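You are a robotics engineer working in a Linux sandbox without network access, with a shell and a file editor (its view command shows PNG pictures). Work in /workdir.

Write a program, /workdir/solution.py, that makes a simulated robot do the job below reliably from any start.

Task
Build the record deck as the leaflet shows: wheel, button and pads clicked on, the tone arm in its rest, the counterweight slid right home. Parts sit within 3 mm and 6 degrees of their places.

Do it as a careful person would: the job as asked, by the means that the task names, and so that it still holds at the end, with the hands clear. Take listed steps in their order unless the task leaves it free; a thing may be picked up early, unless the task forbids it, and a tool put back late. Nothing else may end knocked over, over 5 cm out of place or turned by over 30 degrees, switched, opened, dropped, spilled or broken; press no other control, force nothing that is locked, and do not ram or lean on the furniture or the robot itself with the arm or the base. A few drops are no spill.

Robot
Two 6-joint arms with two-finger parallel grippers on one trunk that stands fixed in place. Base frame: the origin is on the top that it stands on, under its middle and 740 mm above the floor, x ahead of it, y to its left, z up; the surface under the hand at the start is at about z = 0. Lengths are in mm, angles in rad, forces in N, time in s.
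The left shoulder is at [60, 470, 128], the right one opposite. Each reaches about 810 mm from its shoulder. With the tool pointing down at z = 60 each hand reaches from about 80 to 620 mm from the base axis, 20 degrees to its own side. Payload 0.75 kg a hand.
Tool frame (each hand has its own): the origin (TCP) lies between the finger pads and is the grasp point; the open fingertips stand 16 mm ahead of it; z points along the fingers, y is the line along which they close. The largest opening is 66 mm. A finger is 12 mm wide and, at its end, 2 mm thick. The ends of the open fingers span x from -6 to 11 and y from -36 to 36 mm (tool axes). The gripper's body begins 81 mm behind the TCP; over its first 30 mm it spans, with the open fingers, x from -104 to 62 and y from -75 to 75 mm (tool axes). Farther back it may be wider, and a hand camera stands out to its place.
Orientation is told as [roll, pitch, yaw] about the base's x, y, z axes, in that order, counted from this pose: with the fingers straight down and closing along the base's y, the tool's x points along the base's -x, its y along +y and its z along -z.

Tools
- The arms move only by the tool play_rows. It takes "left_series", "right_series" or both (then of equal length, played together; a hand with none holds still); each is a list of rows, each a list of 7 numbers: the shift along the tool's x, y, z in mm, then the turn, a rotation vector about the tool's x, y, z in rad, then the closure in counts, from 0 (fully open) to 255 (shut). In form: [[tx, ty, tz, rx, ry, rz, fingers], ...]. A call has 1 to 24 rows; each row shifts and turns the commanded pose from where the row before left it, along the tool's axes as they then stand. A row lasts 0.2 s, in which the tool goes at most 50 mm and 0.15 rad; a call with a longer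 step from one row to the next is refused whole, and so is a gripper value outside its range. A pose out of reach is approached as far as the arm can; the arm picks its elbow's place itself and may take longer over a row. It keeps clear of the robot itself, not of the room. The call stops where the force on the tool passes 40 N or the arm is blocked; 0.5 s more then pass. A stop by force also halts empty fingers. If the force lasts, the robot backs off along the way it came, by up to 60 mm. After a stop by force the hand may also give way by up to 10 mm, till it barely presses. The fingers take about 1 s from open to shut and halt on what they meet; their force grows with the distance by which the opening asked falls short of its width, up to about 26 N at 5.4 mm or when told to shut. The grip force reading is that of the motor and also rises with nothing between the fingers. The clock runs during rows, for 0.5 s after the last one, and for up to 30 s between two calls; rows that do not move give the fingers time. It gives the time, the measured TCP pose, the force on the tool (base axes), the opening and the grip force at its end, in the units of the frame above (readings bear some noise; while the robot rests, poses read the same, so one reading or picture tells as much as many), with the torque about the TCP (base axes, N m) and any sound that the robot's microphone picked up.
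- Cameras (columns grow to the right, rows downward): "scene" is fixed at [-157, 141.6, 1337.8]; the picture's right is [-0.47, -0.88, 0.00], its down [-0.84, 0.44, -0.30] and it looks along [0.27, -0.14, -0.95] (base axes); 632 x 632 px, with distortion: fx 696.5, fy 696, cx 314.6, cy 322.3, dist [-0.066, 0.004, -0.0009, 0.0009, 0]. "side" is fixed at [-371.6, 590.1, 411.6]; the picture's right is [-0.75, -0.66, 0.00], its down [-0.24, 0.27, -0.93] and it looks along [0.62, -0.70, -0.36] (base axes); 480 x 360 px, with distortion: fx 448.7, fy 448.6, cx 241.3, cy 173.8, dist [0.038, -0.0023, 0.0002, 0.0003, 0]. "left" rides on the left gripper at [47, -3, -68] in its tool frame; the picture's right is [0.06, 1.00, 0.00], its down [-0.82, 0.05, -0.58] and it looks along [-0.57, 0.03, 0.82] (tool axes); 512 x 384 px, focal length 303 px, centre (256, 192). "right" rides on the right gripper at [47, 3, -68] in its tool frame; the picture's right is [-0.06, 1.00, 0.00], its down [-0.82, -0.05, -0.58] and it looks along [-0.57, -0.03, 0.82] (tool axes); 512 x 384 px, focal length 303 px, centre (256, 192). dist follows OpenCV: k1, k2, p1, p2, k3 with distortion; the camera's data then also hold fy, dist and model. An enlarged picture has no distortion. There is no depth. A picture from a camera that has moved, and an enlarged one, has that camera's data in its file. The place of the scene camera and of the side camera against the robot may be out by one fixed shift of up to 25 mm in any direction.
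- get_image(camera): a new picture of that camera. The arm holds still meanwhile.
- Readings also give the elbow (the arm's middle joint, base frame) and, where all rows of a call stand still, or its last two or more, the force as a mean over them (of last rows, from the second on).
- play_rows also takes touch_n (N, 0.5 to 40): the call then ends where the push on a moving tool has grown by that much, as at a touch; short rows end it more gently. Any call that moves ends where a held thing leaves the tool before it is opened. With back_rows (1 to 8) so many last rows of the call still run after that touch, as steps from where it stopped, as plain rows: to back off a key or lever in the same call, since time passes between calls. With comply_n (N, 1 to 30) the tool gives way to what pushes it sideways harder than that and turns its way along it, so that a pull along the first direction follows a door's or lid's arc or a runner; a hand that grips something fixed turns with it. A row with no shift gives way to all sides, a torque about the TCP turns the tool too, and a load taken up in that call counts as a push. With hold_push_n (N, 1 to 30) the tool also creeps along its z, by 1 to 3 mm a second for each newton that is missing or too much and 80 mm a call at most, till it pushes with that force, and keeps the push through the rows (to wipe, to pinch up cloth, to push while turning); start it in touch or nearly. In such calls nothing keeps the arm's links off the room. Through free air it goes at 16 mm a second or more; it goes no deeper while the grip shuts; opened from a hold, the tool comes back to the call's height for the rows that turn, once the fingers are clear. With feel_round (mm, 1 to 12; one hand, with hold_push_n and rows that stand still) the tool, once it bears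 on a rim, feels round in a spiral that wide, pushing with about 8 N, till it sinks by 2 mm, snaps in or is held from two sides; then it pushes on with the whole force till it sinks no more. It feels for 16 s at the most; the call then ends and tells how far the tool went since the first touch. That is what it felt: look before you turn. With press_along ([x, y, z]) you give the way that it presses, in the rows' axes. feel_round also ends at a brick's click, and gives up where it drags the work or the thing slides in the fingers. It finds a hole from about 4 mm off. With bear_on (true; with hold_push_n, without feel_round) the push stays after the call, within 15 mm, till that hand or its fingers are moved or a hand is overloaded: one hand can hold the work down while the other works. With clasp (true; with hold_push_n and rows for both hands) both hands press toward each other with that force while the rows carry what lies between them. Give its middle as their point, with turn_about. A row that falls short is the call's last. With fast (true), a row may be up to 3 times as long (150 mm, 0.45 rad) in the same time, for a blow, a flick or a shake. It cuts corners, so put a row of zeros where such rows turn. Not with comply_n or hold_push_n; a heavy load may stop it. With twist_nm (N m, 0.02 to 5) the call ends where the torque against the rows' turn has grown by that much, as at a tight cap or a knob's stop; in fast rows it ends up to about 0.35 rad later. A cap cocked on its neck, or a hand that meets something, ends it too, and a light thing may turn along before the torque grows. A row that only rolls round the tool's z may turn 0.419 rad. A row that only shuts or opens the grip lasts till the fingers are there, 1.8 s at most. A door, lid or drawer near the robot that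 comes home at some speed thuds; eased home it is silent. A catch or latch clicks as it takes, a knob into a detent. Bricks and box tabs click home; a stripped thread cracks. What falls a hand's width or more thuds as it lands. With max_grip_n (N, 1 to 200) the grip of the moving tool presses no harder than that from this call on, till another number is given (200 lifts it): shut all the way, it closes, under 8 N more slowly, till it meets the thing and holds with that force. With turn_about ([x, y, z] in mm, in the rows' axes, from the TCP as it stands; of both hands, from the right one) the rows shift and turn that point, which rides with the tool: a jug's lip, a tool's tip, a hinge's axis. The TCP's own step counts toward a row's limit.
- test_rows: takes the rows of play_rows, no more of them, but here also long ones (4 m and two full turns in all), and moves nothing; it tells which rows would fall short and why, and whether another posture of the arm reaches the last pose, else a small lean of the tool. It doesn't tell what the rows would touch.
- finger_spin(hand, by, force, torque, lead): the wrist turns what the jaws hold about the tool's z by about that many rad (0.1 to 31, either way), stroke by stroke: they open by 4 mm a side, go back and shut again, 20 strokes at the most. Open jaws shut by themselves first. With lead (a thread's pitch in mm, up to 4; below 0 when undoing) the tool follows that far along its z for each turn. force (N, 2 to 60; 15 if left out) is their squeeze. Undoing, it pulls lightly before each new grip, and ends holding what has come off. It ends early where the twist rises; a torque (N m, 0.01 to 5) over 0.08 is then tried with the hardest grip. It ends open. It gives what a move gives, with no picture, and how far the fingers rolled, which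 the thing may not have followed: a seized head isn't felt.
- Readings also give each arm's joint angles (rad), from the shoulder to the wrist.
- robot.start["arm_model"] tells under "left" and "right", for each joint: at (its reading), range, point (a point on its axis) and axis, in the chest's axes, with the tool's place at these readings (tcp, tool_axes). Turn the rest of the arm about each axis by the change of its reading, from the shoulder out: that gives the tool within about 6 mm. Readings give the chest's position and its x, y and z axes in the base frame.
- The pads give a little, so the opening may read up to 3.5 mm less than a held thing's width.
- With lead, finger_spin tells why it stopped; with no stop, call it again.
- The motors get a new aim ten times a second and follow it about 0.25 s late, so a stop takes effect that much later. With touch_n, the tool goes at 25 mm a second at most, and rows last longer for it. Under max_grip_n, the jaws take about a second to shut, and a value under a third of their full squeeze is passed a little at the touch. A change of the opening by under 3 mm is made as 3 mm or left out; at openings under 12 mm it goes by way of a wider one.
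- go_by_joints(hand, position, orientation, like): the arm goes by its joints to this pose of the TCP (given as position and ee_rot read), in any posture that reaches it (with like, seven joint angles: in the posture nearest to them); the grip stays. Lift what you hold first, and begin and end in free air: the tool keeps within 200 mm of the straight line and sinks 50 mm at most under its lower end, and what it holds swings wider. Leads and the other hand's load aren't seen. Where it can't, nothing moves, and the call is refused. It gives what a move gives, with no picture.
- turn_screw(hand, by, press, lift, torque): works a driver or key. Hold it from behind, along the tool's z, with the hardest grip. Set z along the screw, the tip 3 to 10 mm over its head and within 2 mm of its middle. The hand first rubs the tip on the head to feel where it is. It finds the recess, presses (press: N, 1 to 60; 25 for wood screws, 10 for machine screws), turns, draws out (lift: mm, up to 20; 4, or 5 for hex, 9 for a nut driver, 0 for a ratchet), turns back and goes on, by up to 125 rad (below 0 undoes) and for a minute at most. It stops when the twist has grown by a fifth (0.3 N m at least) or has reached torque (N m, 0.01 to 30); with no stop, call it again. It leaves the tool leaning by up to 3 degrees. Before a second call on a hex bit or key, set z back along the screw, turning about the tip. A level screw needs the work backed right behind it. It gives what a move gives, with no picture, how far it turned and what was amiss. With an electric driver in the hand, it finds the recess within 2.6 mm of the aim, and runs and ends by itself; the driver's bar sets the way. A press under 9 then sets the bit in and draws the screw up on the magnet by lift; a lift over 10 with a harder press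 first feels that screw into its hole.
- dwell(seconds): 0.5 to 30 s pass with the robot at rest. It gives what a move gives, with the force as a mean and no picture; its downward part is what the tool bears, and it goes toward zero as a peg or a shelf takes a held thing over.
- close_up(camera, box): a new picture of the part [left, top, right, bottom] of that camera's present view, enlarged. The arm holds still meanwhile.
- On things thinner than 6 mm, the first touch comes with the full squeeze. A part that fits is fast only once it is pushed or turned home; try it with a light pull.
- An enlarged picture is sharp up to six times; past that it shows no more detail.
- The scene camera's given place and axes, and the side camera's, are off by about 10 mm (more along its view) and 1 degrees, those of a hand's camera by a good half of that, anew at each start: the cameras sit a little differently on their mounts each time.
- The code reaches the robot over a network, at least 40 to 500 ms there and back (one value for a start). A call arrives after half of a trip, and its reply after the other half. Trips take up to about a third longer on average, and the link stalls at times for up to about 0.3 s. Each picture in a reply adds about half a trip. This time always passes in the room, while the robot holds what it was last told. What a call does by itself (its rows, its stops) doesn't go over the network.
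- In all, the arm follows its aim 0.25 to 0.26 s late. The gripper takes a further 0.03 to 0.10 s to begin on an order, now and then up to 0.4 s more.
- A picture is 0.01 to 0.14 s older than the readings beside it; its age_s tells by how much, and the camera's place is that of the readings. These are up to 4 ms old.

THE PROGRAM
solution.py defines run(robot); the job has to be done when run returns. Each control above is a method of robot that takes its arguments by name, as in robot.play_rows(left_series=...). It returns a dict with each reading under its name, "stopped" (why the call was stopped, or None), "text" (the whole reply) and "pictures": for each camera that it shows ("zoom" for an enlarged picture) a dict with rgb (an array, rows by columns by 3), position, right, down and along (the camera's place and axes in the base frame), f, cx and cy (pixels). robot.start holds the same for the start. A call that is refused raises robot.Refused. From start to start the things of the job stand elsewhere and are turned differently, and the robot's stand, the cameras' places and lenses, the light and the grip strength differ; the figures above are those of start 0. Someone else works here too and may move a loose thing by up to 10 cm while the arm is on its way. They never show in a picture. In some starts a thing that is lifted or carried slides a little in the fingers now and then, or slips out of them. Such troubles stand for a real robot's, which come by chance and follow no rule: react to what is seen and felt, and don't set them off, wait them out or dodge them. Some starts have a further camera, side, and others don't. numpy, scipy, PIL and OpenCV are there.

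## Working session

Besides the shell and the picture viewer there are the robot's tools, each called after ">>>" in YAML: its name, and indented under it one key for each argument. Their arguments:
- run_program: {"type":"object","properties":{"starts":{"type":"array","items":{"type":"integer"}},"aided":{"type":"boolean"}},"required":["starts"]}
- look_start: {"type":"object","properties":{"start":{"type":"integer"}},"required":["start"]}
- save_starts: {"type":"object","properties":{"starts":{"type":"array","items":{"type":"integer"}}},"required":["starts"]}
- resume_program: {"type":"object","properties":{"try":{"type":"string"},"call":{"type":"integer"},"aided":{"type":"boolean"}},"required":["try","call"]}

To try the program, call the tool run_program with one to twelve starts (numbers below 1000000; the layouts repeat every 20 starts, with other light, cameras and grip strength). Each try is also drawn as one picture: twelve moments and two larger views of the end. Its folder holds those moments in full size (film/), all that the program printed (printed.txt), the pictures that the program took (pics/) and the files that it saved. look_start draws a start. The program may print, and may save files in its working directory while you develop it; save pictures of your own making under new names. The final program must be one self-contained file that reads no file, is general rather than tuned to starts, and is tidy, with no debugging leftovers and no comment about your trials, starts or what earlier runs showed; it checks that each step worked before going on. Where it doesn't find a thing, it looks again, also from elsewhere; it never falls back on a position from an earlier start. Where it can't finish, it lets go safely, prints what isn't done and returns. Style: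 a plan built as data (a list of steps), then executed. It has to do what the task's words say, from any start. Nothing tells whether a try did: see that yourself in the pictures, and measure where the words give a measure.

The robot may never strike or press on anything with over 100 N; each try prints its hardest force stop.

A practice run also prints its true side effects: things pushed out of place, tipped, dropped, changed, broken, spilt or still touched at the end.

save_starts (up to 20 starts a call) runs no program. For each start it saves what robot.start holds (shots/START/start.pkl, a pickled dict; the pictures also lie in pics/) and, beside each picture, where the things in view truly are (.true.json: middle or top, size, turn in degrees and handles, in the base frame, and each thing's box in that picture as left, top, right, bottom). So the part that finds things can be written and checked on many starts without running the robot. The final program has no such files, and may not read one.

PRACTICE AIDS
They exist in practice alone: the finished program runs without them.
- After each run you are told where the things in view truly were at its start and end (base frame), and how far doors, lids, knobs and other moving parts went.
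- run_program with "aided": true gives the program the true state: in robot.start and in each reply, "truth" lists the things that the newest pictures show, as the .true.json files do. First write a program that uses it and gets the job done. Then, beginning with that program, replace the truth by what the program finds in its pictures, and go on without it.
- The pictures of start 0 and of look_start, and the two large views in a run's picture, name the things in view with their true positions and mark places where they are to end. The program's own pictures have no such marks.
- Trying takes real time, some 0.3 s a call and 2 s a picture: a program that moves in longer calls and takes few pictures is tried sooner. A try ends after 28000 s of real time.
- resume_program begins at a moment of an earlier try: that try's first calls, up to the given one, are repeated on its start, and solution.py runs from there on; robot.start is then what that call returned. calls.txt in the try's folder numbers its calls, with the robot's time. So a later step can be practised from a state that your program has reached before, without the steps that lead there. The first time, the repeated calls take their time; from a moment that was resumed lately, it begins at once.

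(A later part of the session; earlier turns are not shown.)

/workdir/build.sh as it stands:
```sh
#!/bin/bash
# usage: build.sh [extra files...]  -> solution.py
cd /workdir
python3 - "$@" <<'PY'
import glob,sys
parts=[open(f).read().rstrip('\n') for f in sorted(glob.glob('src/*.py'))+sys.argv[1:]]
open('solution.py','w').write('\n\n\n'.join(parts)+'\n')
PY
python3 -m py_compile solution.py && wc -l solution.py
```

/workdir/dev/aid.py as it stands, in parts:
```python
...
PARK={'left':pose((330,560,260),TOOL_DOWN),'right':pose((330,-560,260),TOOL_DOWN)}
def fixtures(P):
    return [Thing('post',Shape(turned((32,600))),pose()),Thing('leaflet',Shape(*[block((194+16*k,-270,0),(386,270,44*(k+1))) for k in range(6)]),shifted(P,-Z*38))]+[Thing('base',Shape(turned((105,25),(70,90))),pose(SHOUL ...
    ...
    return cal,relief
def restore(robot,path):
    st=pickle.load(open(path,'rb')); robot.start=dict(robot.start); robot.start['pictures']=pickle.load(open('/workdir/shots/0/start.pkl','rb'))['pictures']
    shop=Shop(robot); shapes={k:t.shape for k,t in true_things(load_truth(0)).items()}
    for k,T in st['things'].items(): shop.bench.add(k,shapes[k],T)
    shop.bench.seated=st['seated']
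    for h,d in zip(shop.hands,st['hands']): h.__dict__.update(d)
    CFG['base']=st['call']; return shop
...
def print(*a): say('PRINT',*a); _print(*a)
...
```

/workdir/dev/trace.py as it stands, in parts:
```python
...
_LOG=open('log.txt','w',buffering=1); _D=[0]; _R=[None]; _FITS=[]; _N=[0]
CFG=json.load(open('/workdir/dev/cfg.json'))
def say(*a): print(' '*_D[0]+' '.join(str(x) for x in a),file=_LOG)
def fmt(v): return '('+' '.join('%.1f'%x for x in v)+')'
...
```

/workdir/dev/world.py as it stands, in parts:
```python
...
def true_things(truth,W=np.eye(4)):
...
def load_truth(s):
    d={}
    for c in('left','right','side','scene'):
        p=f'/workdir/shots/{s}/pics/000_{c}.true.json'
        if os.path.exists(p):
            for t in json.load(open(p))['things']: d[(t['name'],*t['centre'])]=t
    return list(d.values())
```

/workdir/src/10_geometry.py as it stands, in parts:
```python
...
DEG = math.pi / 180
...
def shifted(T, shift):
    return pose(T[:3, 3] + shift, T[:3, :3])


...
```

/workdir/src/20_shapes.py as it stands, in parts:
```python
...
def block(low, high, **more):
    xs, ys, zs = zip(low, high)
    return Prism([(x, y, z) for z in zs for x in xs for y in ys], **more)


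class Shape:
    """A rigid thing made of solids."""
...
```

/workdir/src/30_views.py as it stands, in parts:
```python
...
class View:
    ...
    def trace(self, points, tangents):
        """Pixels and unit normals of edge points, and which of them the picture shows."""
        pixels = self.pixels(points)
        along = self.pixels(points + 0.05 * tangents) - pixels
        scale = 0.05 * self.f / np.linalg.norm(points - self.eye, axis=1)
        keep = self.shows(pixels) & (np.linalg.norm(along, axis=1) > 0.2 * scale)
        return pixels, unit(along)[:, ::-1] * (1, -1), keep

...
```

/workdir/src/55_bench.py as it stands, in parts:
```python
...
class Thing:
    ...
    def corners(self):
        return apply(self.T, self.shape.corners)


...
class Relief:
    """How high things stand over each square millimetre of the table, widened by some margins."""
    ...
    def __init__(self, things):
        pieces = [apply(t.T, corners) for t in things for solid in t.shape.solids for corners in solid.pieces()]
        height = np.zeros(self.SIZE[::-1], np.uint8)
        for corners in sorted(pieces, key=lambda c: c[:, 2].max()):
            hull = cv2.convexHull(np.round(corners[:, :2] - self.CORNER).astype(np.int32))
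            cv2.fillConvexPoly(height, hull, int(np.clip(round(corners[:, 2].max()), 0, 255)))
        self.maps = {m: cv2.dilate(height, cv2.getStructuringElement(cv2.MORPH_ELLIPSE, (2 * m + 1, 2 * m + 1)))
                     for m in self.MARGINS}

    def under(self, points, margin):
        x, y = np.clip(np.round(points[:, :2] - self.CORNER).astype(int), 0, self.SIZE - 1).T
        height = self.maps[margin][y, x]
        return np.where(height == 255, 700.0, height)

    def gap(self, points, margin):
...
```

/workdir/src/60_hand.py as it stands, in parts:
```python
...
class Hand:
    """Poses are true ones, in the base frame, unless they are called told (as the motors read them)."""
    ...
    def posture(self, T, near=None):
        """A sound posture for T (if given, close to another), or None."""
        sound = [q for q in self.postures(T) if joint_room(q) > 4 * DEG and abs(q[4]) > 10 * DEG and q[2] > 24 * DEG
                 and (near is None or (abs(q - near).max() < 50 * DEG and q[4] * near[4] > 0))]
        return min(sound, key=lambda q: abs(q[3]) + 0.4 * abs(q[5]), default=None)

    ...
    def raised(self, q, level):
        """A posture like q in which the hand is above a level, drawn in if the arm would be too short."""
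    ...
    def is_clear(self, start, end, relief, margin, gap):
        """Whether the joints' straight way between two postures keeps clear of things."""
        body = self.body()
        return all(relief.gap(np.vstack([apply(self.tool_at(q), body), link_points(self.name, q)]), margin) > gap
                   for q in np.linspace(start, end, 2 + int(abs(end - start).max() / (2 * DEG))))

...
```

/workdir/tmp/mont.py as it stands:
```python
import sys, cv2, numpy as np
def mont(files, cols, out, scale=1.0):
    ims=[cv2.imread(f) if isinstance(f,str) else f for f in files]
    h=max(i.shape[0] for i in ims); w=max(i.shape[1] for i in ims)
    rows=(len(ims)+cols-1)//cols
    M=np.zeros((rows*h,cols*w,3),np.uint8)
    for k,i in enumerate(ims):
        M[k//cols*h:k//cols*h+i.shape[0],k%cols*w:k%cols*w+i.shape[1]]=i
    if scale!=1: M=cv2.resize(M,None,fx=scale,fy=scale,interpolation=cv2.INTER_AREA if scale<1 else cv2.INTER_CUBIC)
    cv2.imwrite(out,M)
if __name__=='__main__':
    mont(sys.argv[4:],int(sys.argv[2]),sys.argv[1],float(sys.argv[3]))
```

```bash
cd /workdir && python3 - <<'E'
import re
s=open('dev/trace.py').read()
s=s.replace("def say(*a): print(' '*_D[0]+' '.join(str(x) for x in a),file=_LOG)","def say(*a): _LOG.write(' '*_D[0]+' '.join(str(x) for x in a)+'\\n')")
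open('dev/trace.py','w').write(s)
E
python3 - <<'E'
import pickle,json
for s in range(20):
    d=pickle.load(open(f'/workdir/shots/{s}/start.pkl','rb'))
    tr=json.load(open(f'/workdir/shots/{s}/pics/000_scene.true.json'))['things']
    lf=[t for t in tr if 'leaflet' in t['name']]
    print(s,d['left_position'],d['right_position'],[round(x,2) for x in d['left_ee_rot']],lf[0]['centre'] if lf else None,lf[0]['yaw'] if lf else None,list(d['pictures']))
E
python3 tmp/mont.py tmp/m.png 2 1.0 shots/13/pics/000_scene.png shots/0/pics/000_scene.png
```

```text
0 [352.6, 37.1, 227.1] [412.1, -393.0, 229.9] [0.01, 0.01, -0.0] [562.0, 11.0, 133.0] -90.0 ['scene', 'right', 'left', 'side']
1 [352.3, 35.2, 227.3] [336.4, -248.6, 279.9] [0.01, 0.01, -0.0] [603.0, 78.0, 133.0] -89.0 ['scene', 'right', 'left', 'side']
2 [343.6, 85.7, 227.1] [292.9, -199.2, 274.7] [0.01, 0.01, -0.0] [610.0, 20.0, 133.0] -90.0 ['scene', 'right', 'left', 'side']
3 [348.1, 65.4, 227.0] [334.2, -252.4, 282.6] [0.01, 0.01, 0.0] [560.0, -30.0, 133.0] -90.0 ['scene', 'right', 'left', 'side']
4 [351.1, 45.8, 227.4] [296.8, -194.6, 309.0] [0.01, 0.01, -0.0] [566.0, -75.0, 133.0] -89.0 ['scene', 'right', 'left', 'side']
5 [348.8, 63.8, 227.3] [269.4, -230.3, 314.9] [0.01, 0.01, -0.0] [608.0, 28.0, 133.0] -89.0 ['scene', 'right', 'left', 'side']
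6 [346.4, 75.6, 228.1] [311.9, -169.4, 271.1] [0.01, 0.01, 0.0] [613.0, 9.0, 133.0] -89.0 ['scene', 'right', 'left', 'side']
7 [339.3, 100.1, 227.3] [288.5, -206.0, 304.4] [0.01, 0.01, 0.0] [610.0, 32.0, 133.0] -90.0 ['scene', 'right', 'left', 'side']
8 [289.8, 16.9, 227.6] [284.6, -307.2, 356.0] [0.01, 0.01, -0.0] [558.0, -4.0, 133.0] -91.0 ['scene', 'right', 'left', 'side']
9 [396.8, 470.2, 290.7] [310.2, -281.4, 295.0] [0.0, 0.01, -0.0] [609.0, -17.0, 133.0] -89.0 ['scene', 'right', 'left', 'side']
10 [332.8, 121.4, 228.7] [310.3, -170.3, 294.2] [0.01, 0.01, -0.0] [610.0, 20.0, 133.0] -90.0 ['scene', 'right', 'left', 'side']
11 [289.3, 30.3, 266.0] [314.4, -275.9, 305.0] [0.01, 0.01, 0.0] [563.0, -31.0, 133.0] -90.0 ['scene', 'right', 'left', 'side']
12 [283.9, 62.5, 273.0] [345.4, -235.9, 229.7] [0.01, 0.01, -0.0] [560.0, -30.0, 133.0] -90.0 ['scene', 'right', 'left', 'side']
13 [345.9, 78.0, 228.0] [310.9, -169.5, 229.6] [0.01, 0.01, -0.0] [564.0, 29.0, 133.0] -90.0 ['scene', 'right', 'left', 'side']
14 [347.0, 72.4, 227.6] [336.6, -249.1, 271.9] [0.01, 0.01, 0.0] [610.0, 20.0, 133.0] -90.0 ['scene', 'right', 'left', 'side']
15 [352.7, 37.7, 227.2] [415.4, -331.1, 250.6] [0.01, 0.01, -0.0] [560.0, -34.0, 133.0] -92.0 ['scene', 'right', 'left', 'side']
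16 [290.5, -0.1, 227.4] [325.6, -326.3, 308.0] [0.01, 0.01, -0.0] [558.0, -42.0, 133.0] -90.0 ['scene', 'right', 'left', 'side']
17 [290.1, 3.5, 227.2] [363.6, -393.7, 310.9] [0.01, 0.01, 0.0] [560.0, -30.0, 133.0] -90.0 ['scene', 'right', 'left', 'side']
18 [347.7, 68.7, 227.9] [344.9, -236.5, 229.9] [0.01, 0.01, -0.0] [563.0, -52.0, 133.0] -91.0 ['scene', 'right', 'left', 'side']
19 [341.0, 96.5, 228.3] [356.4, -219.3, 229.5] [0.01, 0.01, -0.0] [604.0, 24.0, 133.0] -90.0 ['scene', 'right', 'left', 'side']
```

View /workdir/tmp/m.png

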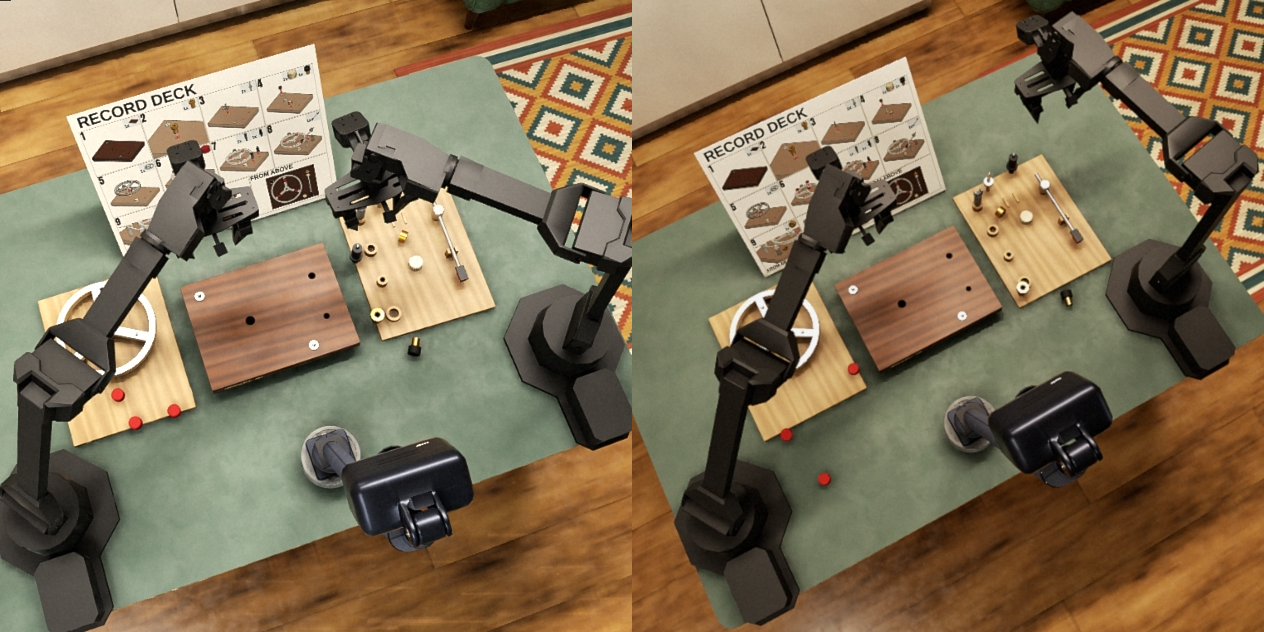

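```bash
cd /workdir && cat dev/lib.py | head -60 && cat dev/plan1.py
```

```text
import glob, json, os, sys, pickle, time
import numpy as np, cv2
np.set_printoptions(precision=3,suppress=True,linewidth=170)
for _f in sorted(glob.glob('/workdir/src/*.py')):
    exec(compile(open(_f).read(),_f,'exec'))
sys.path.insert(0,'/workdir/tmp')
from mont import mont
def loadpic(path):
    path=path[:-4] if path.endswith('.png') else path
    d=json.load(open(path+'.json')); d={k:(np.array(v) if isinstance(v,list) else v) for k,v in d.items()}
    d['rgb']=cv2.imread(path+'.png')[:,:,::-1].copy(); return d
def draw(view,items,scale=1,step=0.5):
    im=np.clip(view.rgb[:,:,::-1],0,255).astype(np.uint8).copy()
    if scale!=1: im=cv2.resize(im,None,fx=scale,fy=scale,interpolation=cv2.INTER_CUBIC)
    for it in items:
        shape,T=it[:2]; col=it[2] if len(it)>2 else (255,0,255)
        _,px,_=seen_edges(shape,T,view,step)
        for p in px:
            x,y=np.round((p+.5)*scale-.5).astype(int); im[y,x]=col
    return im
def darkmask(view):
    g=cv2.GaussianBlur(view.rgb.max(2),(0,0),1.5)<45
    n,l,st,_=cv2.connectedComponentsWithStats(g.astype(np.uint8))
    m=np.isin(l,[i for i in range(1,n) if st[i,4]>4000]).astype(np.uint8)
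    view.covered=cv2.dilate(m,np.ones((15,15),np.uint8))
def shape_fit(make,par,free,items,iters=6,step=0.7,width=3.0,slack=None,verbose=True,hidden=None):
    """items: list of [view(s),T]; jointly fits shape parameters and poses. make(par)->Shape"""
    par=dict(par); slack=spread(20,0.2) if slack is None else slack; st=np.linalg.inv(slack)
    T0=[i[1].copy() for i in items]
    for it in range(iters):
        H=np.eye(len(free))*1.0; g=np.zeros(len(free)); keepers=[]; res=[]
        for item,Ta in zip(items,T0):
            st=np.linalg.inv(item[2] if len(item)>2 else slack)
            views,T=item[:2]; views=views if isinstance(views,list) else [views]
            A=st.copy(); B=np.zeros((6,len(free))); a=-st@difference(T,Ta)
            for view in views:
                eye=apply(inv(T),view.eye); ex=getattr(view,'extra',{})
                sh=make({**par,**ex}); others=[make({**par,**ex,k:par[k]+0.02}) for k in free]
                def raw(s):
                    ps=[x.outline(eye,step) for x in s.solids]; return [np.vstack(p) for p in zip(*ps)]
                P,Tn=raw(sh); seen=~sh.hides(P,eye)&(sh.depth(P)<0.06); P,Tn=P[seen],Tn[seen]
                W=apply(T,P); px,nn,keep=view.trace(W,Tn@T[:3,:3].T); P,Tn,W,px,nn=P[keep],Tn[keep],W[keep],px[keep],nn[keep]
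                if len(P)<5: continue
                rows=edge_rows(view,W,nn,T[:3,3]); cols=[]
                from scipy.spatial import cKDTree
                for o in others:
                    Q,_=raw(o); _,ix=cKDTree(Q).query(P); d=Q[ix]-P; d-=Tn*(d*Tn).sum(1)[:,None]
                    d[np.linalg.norm(d,axis=1)>0.06]=0
                    cols.append((rows[:,:3]*(d@T[:3,:3].T)).sum(1)/0.02)
                C=np.array(cols).T
                wd=width*(2 if it<iters//3 else 1)
                pl,sg=edge_peaks(view,px,nn,1.5*wd); w=sg*np.exp(-.5*(pl/(wd*.45))**2); tg=(w*pl).sum(1)/(w.sum(1)+1e-9); tr=w.max(1)/(w.max(1)+.25)
                A+=rows.T@(rows*tr[:,None]); B+=rows.T@(C*tr[:,None]); a+=rows.T@(tr*tg); H+=C.T@(C*tr[:,None]); g+=C.T@(tr*tg); res.append((tr*tg**2).sum()/tr.sum())
            Ai=np.linalg.inv(A); H-=B.T@Ai@B; g-=B.T@Ai@a; keepers.append((Ai,B,a))
        d=np.linalg.solve(H,g)
        for k,x in zip(free,d): par[k]+=x
        for item,(Ai,B,a) in zip(items,keepers): item[1]=nudged(item[1],Ai@(a-B@d))
    if verbose:
        sd=np.sqrt(np.diag(np.linalg.inv(H)))
        print('rms px',np.sqrt(np.mean(res)).round(3),' '.join(f'{k}={par[k]:.2f}({s:.2f})' for k,s in zip(free,sd)))
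exec(open('/workdir/dev/lib.py').read()); exec(open('/workdir/dev/world.py').read())
class R: pass
for s in map(int,sys.argv[1:]):
    r=R(); r.start=pickle.load(open(f'shots/{s}/start.pkl','rb')); hands=[Hand(r,n) for n in('left','right')]
    th=true_things(load_truth(s)); out=[]; t0=time.time()
    for st in PLAN:
        t=th[st.part]; k=kind_of(st.part); seat=th[st.onto].T@st.seat; rel=Relief([x for x in th.values() if x is not t])
        tg=Station([seat@S for S in k.turns],rel,seat[:3,2],min(10,st.depth-6) if seat[2,2]>.9 else 0)
        for it in range(3):
            so=Station(k.aliases(t.T),rel); c=best_carry(hands,k,so,tg)
            d=best_detour(hands,k,so,tg,c.cost-2 if c else math.inf) if c is None or c.cost>10 else None
            c=d or c
            out.append(st.part[:4]+('*' if d else '')+(' NONE' if c is None else ' %s%.0f(%.0f,%.0f) l%.0f'%(c.hand.name[0],c.cost,c.take.cost,c.leave.cost,angle_between(c.grasp.tool[:3,2],-Z)/DEG)+(' s%d'%c.leave.short if c.leave.short else '')))
            if not d: break
            t.T=d.leave.part; out[-1]+=' at %s tilt %.0f'%(t.T[:3,3].round(),angle_between(t.T[:3,2],Z)/DEG)
        t.T=seat
    print(s,'%.0fs'%(time.time()-t0),'|'.join(out),flush=True)
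```

```bash
cd /workdir && tail -20 runs/029_start13/log.txt | cut -c1-200; cat > tmp/t.py <<'E'
exec(open('/workdir/dev/lib.py').read()); exec(open('/workdir/dev/world.py').read())
src=open('dev/aid.py').read(); exec(src[:src.index('def restore')])
class R: pass
for s in (13,):
    r=R(); r.start=pickle.load(open(f'shots/{s}/start.pkl','rb')); hands=[Hand(r,n) for n in('left','right')]
    th=true_things(load_truth(s)); plinth=th['plinth'].T
    relief=Relief(fixtures(plinth)+[Thing('all',Shape(block((-200,-480,0),(290,480,85))),shifted(plinth,-Z*38))])
    for h in hands:
        goal=h.posture(PARK[h.name]); print(h.q/DEG,goal/DEG)
        for level in (0,170,220,290):
            up,over=h.raised(h.q,level),h.raised(goal,level)
            if up is None or over is None: print(level,'none'); continue
            print(level,h.is_clear(up,over,relief,18,22),h.is_clear(h.q,up,relief,2,-4),h.is_clear(over,goal,relief,2,0))
E
python3 tmp/t.py
```

```text
[-53.915  28.319  49.361   0.05  103.066 -53.788] [ 18.435 -13.885  98.839   0.     95.046  18.435]
0 False True True
170 False True True
220 False True True
290 False True True
[50.151  6.668 81.341 -0.021 92.644 50.32 ] [-18.435 -13.885  98.839   0.     95.046 -18.435]
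0 True True True
170 True True True
220 True True True
290 True True True
```

```bash
cd /workdir && python3 - <<'E'
s=open('src/55_bench.py').read()
s=s.replace("np.zeros(self.SIZE[::-1], np.uint8)","np.zeros(self.SIZE[::-1], np.uint16)")
s=s.replace("int(np.clip(round(corners[:, 2].max()), 0, 255))","max(0, round(corners[:, 2].max()))")
s=s.replace("""        height = self.maps[margin][y, x]
        return np.where(height == 255, 700.0, height)
""","""        return self.maps[margin][y, x].astype(float)
""")
open('src/55_bench.py','w').write(s)
E
python3 tmp/t.py; ./build.sh dev/world.py dev/trace.py dev/aid.py
```

```text
[-53.915  28.319  49.361   0.05  103.066 -53.788] [ 18.435 -13.885  98.839   0.     95.046  18.435]
0 True True True
170 True True True
220 True True True
290 True True True
[50.151  6.668 81.341 -0.021 92.644 50.32 ] [-18.435 -13.885  98.839   0.     95.046 -18.435]
0 True True True
170 True True True
220 True True True
290 True True True
1708 solution.py
```

>>> run_program:
  starts: [0,13]
  aided: true

```text
start 0: the program ran to its end; ended at 598 s after 359 calls; force stops 0; side effects: none; picture: runs/030_start0/film.png
truly, at the start (base frame, mm): brass bearing middle [186.0, -220.0, 24.0], turned -107.0 degrees; platter spindle middle [419.0, -274.0, 45.0], turned -104.0 degrees; spoked platter middle [340.0, 250.0, 31.0], turned -90.0 degrees; arm pillar middle [434.0, -340.0, 44.0], turned 39.0 degrees; arm rest middle [395.0, -235.0, 44.0], turned -90.0 degrees; silver tone arm middle [306.0, -375.0, 30.0], turned -90.0 degrees; counterweight middle [357.0, -269.0, 19.0], turned 109.0 degrees; drive wheel middle [131.0, -294.0, 12.0], turned 165.0 degrees; cream start button middle [322.0, -310.0, 17.0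], turned -84.0 degrees; red record pad middle [151.0, 316.0, 10.0], turned 73.0 degrees; red record pad middle [42.0, 289.0, 6.0], turned -117.0 degrees; red record pad middle [204.0, 147.0, 14.0], turned -2.0 degrees; record deck plinth middle [270.0, -30.0, 26.0], turned -90.0 degrees; leaflet middle [562.0, 11.0, 133.0], turned -90.0 degrees; parts board middle [300.0, -310.0, 17.0], turned -90.0 degrees; parts board middle [300.0, 250.0, 14.0], turned -90.0 degrees
truly, at the end (base frame, mm): brass bearing middle [421.0, 466.0, 16.0], turned -35.0 degrees; platter spindle middle [419.0, -274.0, 45.0], turned -104.0 degrees; spoked platter middle [340.0, 250.0, 31.0], turned -90.0 degrees; arm pillar middle [314.0, -125.0, 52.0], turned 77.0 degrees; arm rest middle [235.0, -125.0, 52.0], turned -89.0 degrees; silver tone arm middle [260.0, -125.0, 84.0], turned -89.0 degrees; counterweight middle [332.0, -124.0, 84.0], turned 91.0 degrees; drive wheel middle [127.0, -209.0, 12.0], turned 14.0 degrees; cream start button middle [191.0, -86.0, 50.0], turned -56.0 degrees; red record pad middle [151.0, 316.0, 10.0], turned 73.0 degrees; red record pad middle [42.0, 289.0, 6.0], turned -117.0 degrees; red record pad middle [204.0, 147.0, 14.0], turned -2.0 degrees; parts board middle [300.0, -310.0, 17.0], turned -90.0 degrees; parts board middle [300.0, 250.0, 14.0], turned -90.0 degrees
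bearing: it isn't on its seat
bearing: it doesn't slip onto its seat
wheel: it has been moved
wheel: it isn't where it was
weight: it has been moved
seated ['button', 'rest', 'pillar', 'tone arm', 'weight']

start 13: the program ran to its end; ended at 695 s after 418 calls; force stops 0; side effects: deck weight is still touched; picture: runs/030_start13/film.png
truly, at the start (base frame, mm): brass bearing middle [208.0, -161.0, 24.0], turned -78.0 degrees; platter spindle middle [418.0, -245.0, 45.0], turned 21.0 degrees; spoked platter middle [340.0, 300.0, 31.0], turned -90.0 degrees; arm pillar middle [328.0, -165.0, 44.0], turned -56.0 degrees; arm rest middle [402.0, -200.0, 44.0], turned -92.0 degrees; silver tone arm middle [309.0, -337.0, 30.0], turned -92.0 degrees; counterweight middle [341.0, -263.0, 19.0], turned 139.0 degrees; drive wheel middle [138.0, -209.0, 12.0], turned -30.0 degrees; cream start button middle [285.0, -266.0, 17.0], turned -92.0 degrees; red record pad middle [222.0, 314.0, 14.0], turned 32.0 degrees; red record pad middle [165.0, 298.0, 14.0], turned 93.0 degrees; red record pad middle [164.0, 229.0, 14.0], turned -27.0 degrees; record deck plinth middle [270.0, 20.0, 26.0], turned -90.0 degrees; parts board middle [305.0, -272.0, 17.0], turned -92.0 degrees; leaflet middle [564.0, 29.0, 133.0], turned -90.0 degrees; parts board middle [300.0, 300.0, 14.0], turned -90.0 degrees
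truly, at the end (base frame, mm): brass bearing middle [435.0, 481.0, 16.0], turned 0.0 degrees; platter spindle middle [435.0, 481.0, 40.0], turned 98.0 degrees; spoked platter middle [340.0, 300.0, 31.0], turned -90.0 degrees; arm pillar middle [307.0, -78.0, 52.0], turned -35.0 degrees; arm rest middle [227.0, -76.0, 52.0], turned 89.0 degrees; silver tone arm middle [258.0, -558.0, 279.0], turned -90.0 degrees; counterweight middle [336.0, -560.0, 256.0], turned -93.0 degrees; drive wheel middle [427.0, -484.0, 12.0], turned -90.0 degrees; cream start button middle [185.0, -35.0, 50.0], turned -62.0 degrees; red record pad middle [222.0, 314.0, 14.0], turned 32.0 degrees; red record pad middle [165.0, 298.0, 14.0], turned 93.0 degrees; red record pad middle [164.0, 229.0, 14.0], turned -27.0 degrees; parts board middle [300.0, 300.0, 14.0], turned -90.0 degrees; parts board middle [305.0, -272.0, 17.0], turned -92.0 degrees
spindle: the left arm has no clear way
spindle: the bearing isn't where it was
wheel: the right arm has no clear way
wheel: it doesn't slip onto its seat
weight: it isn't on its seat
weight: the tone arm isn't where it was
seated ['bearing', 'button', 'rest', 'pillar', 'tone arm']
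```

```bash
cd /workdir && ./L 030_start0 200 210
```

```text
/workdir/runs/030_start0
cal [1.  5.8 3.  1.1 1.6 0.8 1.1 2.3]
cal [ 1.   5.8  3.   1.1  1.6  0.7  1.1  2.3 13.2  3.5  2.1 12.6 22.4 12.7 10.   3. ]
lying wheel 0.79 low -2.5
lying pad 1 0.68 low 1.1
== bearing clock 48.4
 confirm #39 s0.71 d(1.4 -0.4 -0.9 0.2 -0.1 -0.0) v3  
 inspect #44 s0.67 h0 d(1.6 0.4 0.3 0.3 0.3 0.0) v4 open 21.6 
take #44  right cost 6.3 lean 0 w24 op42 short2 tool(3.0 0.0 36.3) 
refit #47 s0.58 d(-0.7 1.1 0.0 0.0 -0.0 0.1) v6  
inspect #49 s0.56 h0 d(-0.0 -0.0 -0.0 -0.0 -0.1 0.0) v7 open 21.6 
 settle #51  (0.2 -0.1 5.3) 
 inspect #55 s0.49 h1 d(-0.2 -1.0 0.3 -2.4 0.6 0.0) v8 open 21.6 
slip_on #55  True (-0.7 -1.3 -0.4) (-0.5 -0.9 -1.0) (-0.4 -1.1 -2.1) F(0.6 -0.9 -3.3) 
drive #63  (0.8 -1.1 16.8) (0.1 -0.9 14.5)5 (0.6 -0.6 13.9)5 (0.1 -0.1 10.6)9 (0.1 -0.0 9.1)8 (0.1 -0.0 9.0)11 (0.1 -0.0 9.0)16 (0.0 -0.1 8.9)18 F(2.4 6.0 14.3) 
let go at (-0.4 -1.2 10.9) rot(-1.6 2.8 74.6) F(2.4 6.0 14.3)
standing_out #66 s0.59 d(0.4 -0.8 16.0 -1.7 -2.8 -0.0) v9 16.0 
 settle #72  (0.2 -0.2 6.8) 
 drive #82  (0.0 1.0 24.0) (0.2 0.6 20.1) (-0.1 0.8 19.7)2 (-0.6 1.3 18.9)6 (-1.0 1.5 17.9)10 (-1.0 1.6 17.8)13 (-0.9 1.7 17.7)18 (-0.8 1.8 17.5)23 (-0.7 1.8 17.2)27 (-0.6 1.8 16.9)30 F(5.8 -10.5 24.1) 
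press #83   
standing_out #84 s0.82 d(0.5 -0.9 12.9 -4.5 -2.0 0.0) v10 None 
PRINT bearing: it isn't on its seat
located bearing [269.1   4.3  28.6]
lying bearing 0.65 low 30.0
 confirm #95 s0.81 d(1.3 1.8 -0.5 -0.8 -0.1 -0.1) v12  
 inspect #100 s0.67 h0 d(-0.4 -1.7 -0.9 -0.8 -0.2 -0.0) v13 open 22.4 
take #100  left cost 6.3 lean 0 w24 op42 short2 tool(3.0 0.0 36.3) 
refit #103 s0.62 d(-0.2 0.2 0.0 0.0 -0.0 -0.2) v15  
inspect #105 s0.61 h0 d(-0.0 0.0 -0.1 0.1 0.1 0.0) v16 open 22.4 
 settle #107  (0.1 0.3 6.3) 
slip_on #110  False (0.4 -0.3 -0.2) (0.6 -0.5 -0.7) (0.7 -0.3 -0.8) F(-1.0 1.4 -3.6) 
inspect #112 s0.60 h1 d(0.3 -0.9 0.0 -1.9 -0.6 -0.0) v17 open 22.2 
 settle #115  (-0.7 -0.1 6.4) (0.0 -0.4 6.4) 
slip_on #118  False (0.4 -0.6 -0.4) (0.8 -0.2 -1.0) (0.5 -0.1 -1.3) F(0.8 1.1 -3.6) 
inspect #120 s0.60 h0 d(0.3 -0.6 -0.0 -1.3 -0.6 -0.0) v18 open 22.2 
 settle #122  (0.2 -0.2 7.8) 
slip_on #125  False (0.0 0.5 0.5) (0.0 0.9 0.3) (0.2 0.6 0.3) F(0.5 -2.3 4.7) 
inspect #127 s0.62 h0 d(-0.1 0.3 0.0 0.6 0.2 0.0) v19 open 22.2 
 settle #133  (-0.9 0.5 4.5) (0.9 0.3 4.1) (1.0 0.2 4.1) (0.7 -0.1 4.3) (-0.3 0.1 4.3) 
slip_on #136  False (-1.6 0.7 0.4) (-2.1 0.6 0.5) (-1.6 0.7 0.4) F(0.2 -1.4 2.4) 
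inspect #138 s0.55 h0 d(-0.1 0.5 0.1 1.0 0.3 0.0) v20 open 22.2 
 settle #141  (-2.2 -0.2 5.8) (-0.2 0.2 5.6) 
slip_on #144  False (-0.0 0.1 0.5) (-0.1 0.3 0.4) (0.3 0.6 0.3) F(-0.9 2.4 -0.4) 
inspect #146 s0.58 h0 d(-0.2 0.5 0.1 1.1 0.5 0.0) v21 open 22.2 
 settle #150  (-1.3 0.2 5.1) (0.5 0.3 5.2) (0.2 -0.0 5.4) 
slip_on #153  False (0.5 -0.1 -1.0) (0.8 -0.2 -1.2) (1.0 -0.4 -1.5) F(0.9 -0.7 -1.1) 
PRINT bearing: it doesn't slip onto its seat
inspect #157 s0.60 h0 d(0.0 0.0 0.0 0.1 -0.1 -0.0) v22 open 22.2 
 let go at (151.6 460.0 -17.2) rot(-0.1 -0.1 0.4) F(-0.9 -0.3 -0.7)
 confirm #164 s0.59 d(-0.5 0.0 -0.1 -0.1 0.2 0.0) v23  
set_down #164   
located bearing [424.2 464.7   0. ]
== wheel clock 282.7
 confirm #170 s0.62 d(-5.3 5.1 4.2 -0.9 0.3 0.4) v24  !! it has been moved
take #170  right cost 10.8 lean 50 w23 op41 short0 tool(10.6 0.0 25.5) !! it has been moved
PRINT wheel: it has been moved
located wheel [ 114.7 -289.4   12. ]
lying wheel 0.79 low -2.8
 confirm #180 s0.04 d(-0.5 4.1 2.7 0.6 3.0 0.9) v26  !! it isn't where it was
take #180  right cost 10.8 lean 50 w23 op41 short0 tool(10.6 0.0 25.5) !! it isn't where it was
PRINT wheel: it isn't where it was
located wheel [ 140.3 -204.9   12. ]
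lying wheel 0.82 low -2.5
== button clock 313.3
 confirm #190 s0.61 d(3.3 0.1 0.5 0.3 -0.0 -0.0) v28  
 inspect #195 s0.57 h1 d(2.0 -1.6 0.1 0.2 0.0 0.2) v29 open 23.6 
take #195  right cost 4.8 lean 0 w26 op44 short0 tool(3.0 0.0 16.5) 
refit #198 s0.54 d(0.1 0.2 0.0 0.0 -0.0 0.2) v31  
inspect #200 s0.64 h0 d(-0.0 -0.0 0.0 0.0 0.0 -0.0) v32 open 23.6 
 settle #203  (0.6 -0.3 5.5) (0.1 0.0 5.6) 
slip_on #206  False (-0.0 -0.3 -0.1) (-0.2 -0.1 -0.1) (0.1 0.2 -0.1) F(0.1 -0.8 -0.4) 
inspect #208 s0.62 h0 d(-0.1 -0.2 0.1 -0.3 0.1 -0.0) v33 open 23.6 
 settle #211  (1.2 -0.2 4.3) (-0.1 -0.3 4.0) 
slip_on #214  False (-0.5 -0.0 -0.4) (-0.4 0.2 -0.4) (-0.4 0.2 -0.4) F(-0.4 -0.4 0.0) 
inspect #216 s0.62 h0 d(-0.1 -0.1 0.1 -0.0 0.0 -0.0) v34 open 23.4 
 settle #218  (-0.1 0.3 4.5) 
 inspect #220 s0.64 h0 d(-0.0 -0.0 0.1 -0.1 0.0 -0.0) v35 open 23.4 
slip_on #220  True (-1.0 -1.0 -1.7) F(0.0 -1.2 2.7) 
 # 227 play_rows | heard: snap
drive #227  (-0.2 -1.9 9.5) (-0.2 -2.3 3.7)5 (0.0 -2.2 1.9)0 (-0.0 -2.2 1.7)2 (-0.0 -2.2 1.5)7 (0.2 -2.3 1.2)11 (-0.0 -2.6 0.1)16 F(2.1 2.3 11.6) 
let go at (1.6 -1.7 0.1) rot(0.2 3.2 59.0) F(2.1 2.3 11.6)
standing_out #230 s0.62 d(1.0 -1.1 0.2 2.0 0.6 0.0) v36 0.2 
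== rest clock 386.9
 confirm #233 s0.57 d(2.4 -0.4 1.6 0.6 -0.2 -0.3) v37  
 inspect #238 s0.68 h0 d(-0.2 -0.3 0.0 1.4 -0.1 0.8) v38 open 14.6 
take #238  right cost 3.6 lean 0 w17 op35 short0 tool(3.0 0.0 64.5) 
refit #241 s0.64 d(0.5 -2.7 0.0 0.0 -0.0 -0.2) v40  
inspect #243 s0.69 h0 d(-0.0 -0.1 -0.0 -0.1 0.0 0.0) v41 open 14.6 
 settle #246  (-0.6 -1.3 5.6) (-0.1 0.3 5.7) 
 inspect #250 s0.65 h0 d(0.1 -0.4 0.1 -0.6 -0.1 0.1) v42 open 14.6 
slip_on #250  True (0.5 -0.4 -0.7) (0.6 -0.4 -0.8) (0.9 -0.8 -4.8) F(0.2 -0.4 -0.6) 
drive #257  (1.3 0.9 13.0) (1.1 1.0 8.1) (1.2 1.1 7.8) (1.2 0.8 6.8)5 (1.0 0.5 4.5)8 (1.0 0.4 2.7)8 (1.0 0.2 -0.8)10 F(2.4 2.4 3.9) 
let go at (-0.2 -3.3 -0.6) rot(-3.7 1.3 0.0) F(2.4 2.4 3.9)
standing_out #260 s0.53 d(0.3 -0.3 -0.4 0.4 -0.3 -0.2) v43 -0.4 
== pillar clock 436.8
 confirm #263 s0.68 d(3.0 1.1 2.0 0.6 -0.2 0.0) v44  
 inspect #268 s0.50 h1 d(1.3 -1.7 -1.5 -0.9 0.9 0.0) v45 open 16.6 
take #268  right cost 3.1 lean 0 w18 op36 short0 tool(3.0 0.0 53.8) 
refit #273 s0.66 d(0.8 2.6 0.0 0.0 -0.0 0.1) v47  
inspect #275 s0.73 h1 d(-0.5 0.4 1.8 1.7 0.6 -0.1) v48 open 16.6 
 settle #278  (0.4 -0.8 5.5) (0.0 -0.0 5.5) 
 inspect #280 s0.72 h0 d(0.0 -0.1 0.0 -0.1 -0.1 0.0) v49 open 16.6 
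slip_on #280  True (-0.3 -0.6 -3.4) F(1.3 0.5 -1.4) 
drive #286  (0.5 -0.8 14.0) (0.4 -1.1 8.7) (0.6 -1.0 3.2) (0.4 -1.0 0.5) (0.5 -1.1 0.4)2 (0.4 -1.0 0.1)6 F(0.6 0.3 4.8) 
let go at (-0.5 -1.4 0.1) rot(-0.4 2.7 60.2) F(0.6 0.3 4.8)
standing_out #289 s0.74 d(-0.3 -0.4 0.3 0.2 -0.1 0.0) v50 0.3 
== tone arm clock 481.6
 confirm #294 s0.69 d(3.0 -0.0 0.8 0.5 -0.0 -0.1) v51  
 inspect #299 s0.67 h0 d(0.5 -1.2 0.2 0.4 -0.3 -0.5) v52 open 20.8 
take #299  right cost 3.7 lean 0 w22 op40 short0 tool(3.0 0.0 17.5) 
refit #302 s0.47 d(-1.1 -1.4 -0.0 0.0 -0.0 0.0) v54  
inspect #304 s0.65 h0 d(-0.1 0.0 -0.0 -0.0 0.0 0.0) v55 open 20.8 
 settle #310  (0.8 0.3 4.7) (0.1 0.4 4.8) (0.1 0.5 5.0) (0.5 -0.1 5.1) (0.1 -0.0 5.1) 
 inspect #312 s0.68 h0 d(-0.1 -0.0 0.0 -0.0 -0.3 0.0) v56 open 20.8 
slip_on #312  True (-0.8 -0.8 -4.0) F(-0.9 -1.3 -1.2) 
drive #314  (-0.1 -1.1 3.1) (-0.2 -0.5 0.3) F(0.1 0.9 0.3) 
let go at (-0.3 -0.6 0.3) rot(-1.4 0.9 0.2) F(0.1 0.9 0.3)
standing_out #317 s0.65 d(-0.8 -0.6 -0.1 0.5 -0.1 -0.2) v57 -0.1 
== weight clock 525.1
 confirm #321 s0.64 d(4.2 0.2 3.0 0.2 -0.2 0.3) v58  !! it has been moved
take #321  right cost 10.4 lean 105 w23 op35 short0 tool(-11.7 0.0 8.0) !! it has been moved
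PRINT weight: it has been moved
located weight [ 361. -268.   20.]
 confirm #328 s0.64 d(4.1 0.5 1.9 0.2 -0.2 0.3) v59  
 inspect #333 s0.68 h0 d(0.8 -0.6 -0.6 -0.2 -0.2 -0.2) v60 open 21.2 
take #333  right cost 10.2 lean 105 w23 op35 short0 tool(-9.3 0.0 10.6) 
refit #336 s0.45 d(2.1 2.2 0.0 0.0 0.0 -0.1) v62  
inspect #339 s0.64 h0 d(0.0 0.0 -0.0 0.0 -0.0 -0.0) v63 open 21.2 
 settle #346  (1.6 -0.8 5.4) (1.7 -0.8 5.2) (2.0 -0.7 4.9) (2.3 -0.8 4.6) (2.4 -1.5 4.2) (2.5 -1.0 3.7) 
 inspect #349 s0.59 h0 d(0.0 -0.0 -0.0 0.0 0.0 0.0) v64 open 21.2 
slip_on #349  True (-1.2 -0.5 -1.6) (-0.3 -1.4 -2.6) F(2.2 1.9 1.4) 
drive #355  (-1.7 -0.1 19.3) (-1.4 -0.6 18.2)3 (1.8 -0.1 9.7)6 (-0.2 -0.5 4.9) (-0.4 -0.5 0.7) (0.3 -0.7 0.2) F(2.6 0.6 0.0) 
let go at (-0.2 -1.0 0.2) rot(-1.9 3.6 11.6) F(2.6 0.6 0.0)
standing_out #358 s0.78 d(0.3 -0.7 0.6 -0.0 -0.6 0.5) v65 0.3 
PRINT seated ['button', 'rest', 'pillar', 'tone arm', 'weight']
calls 359 real 751.2057592868805 cpu 72.948372868
```

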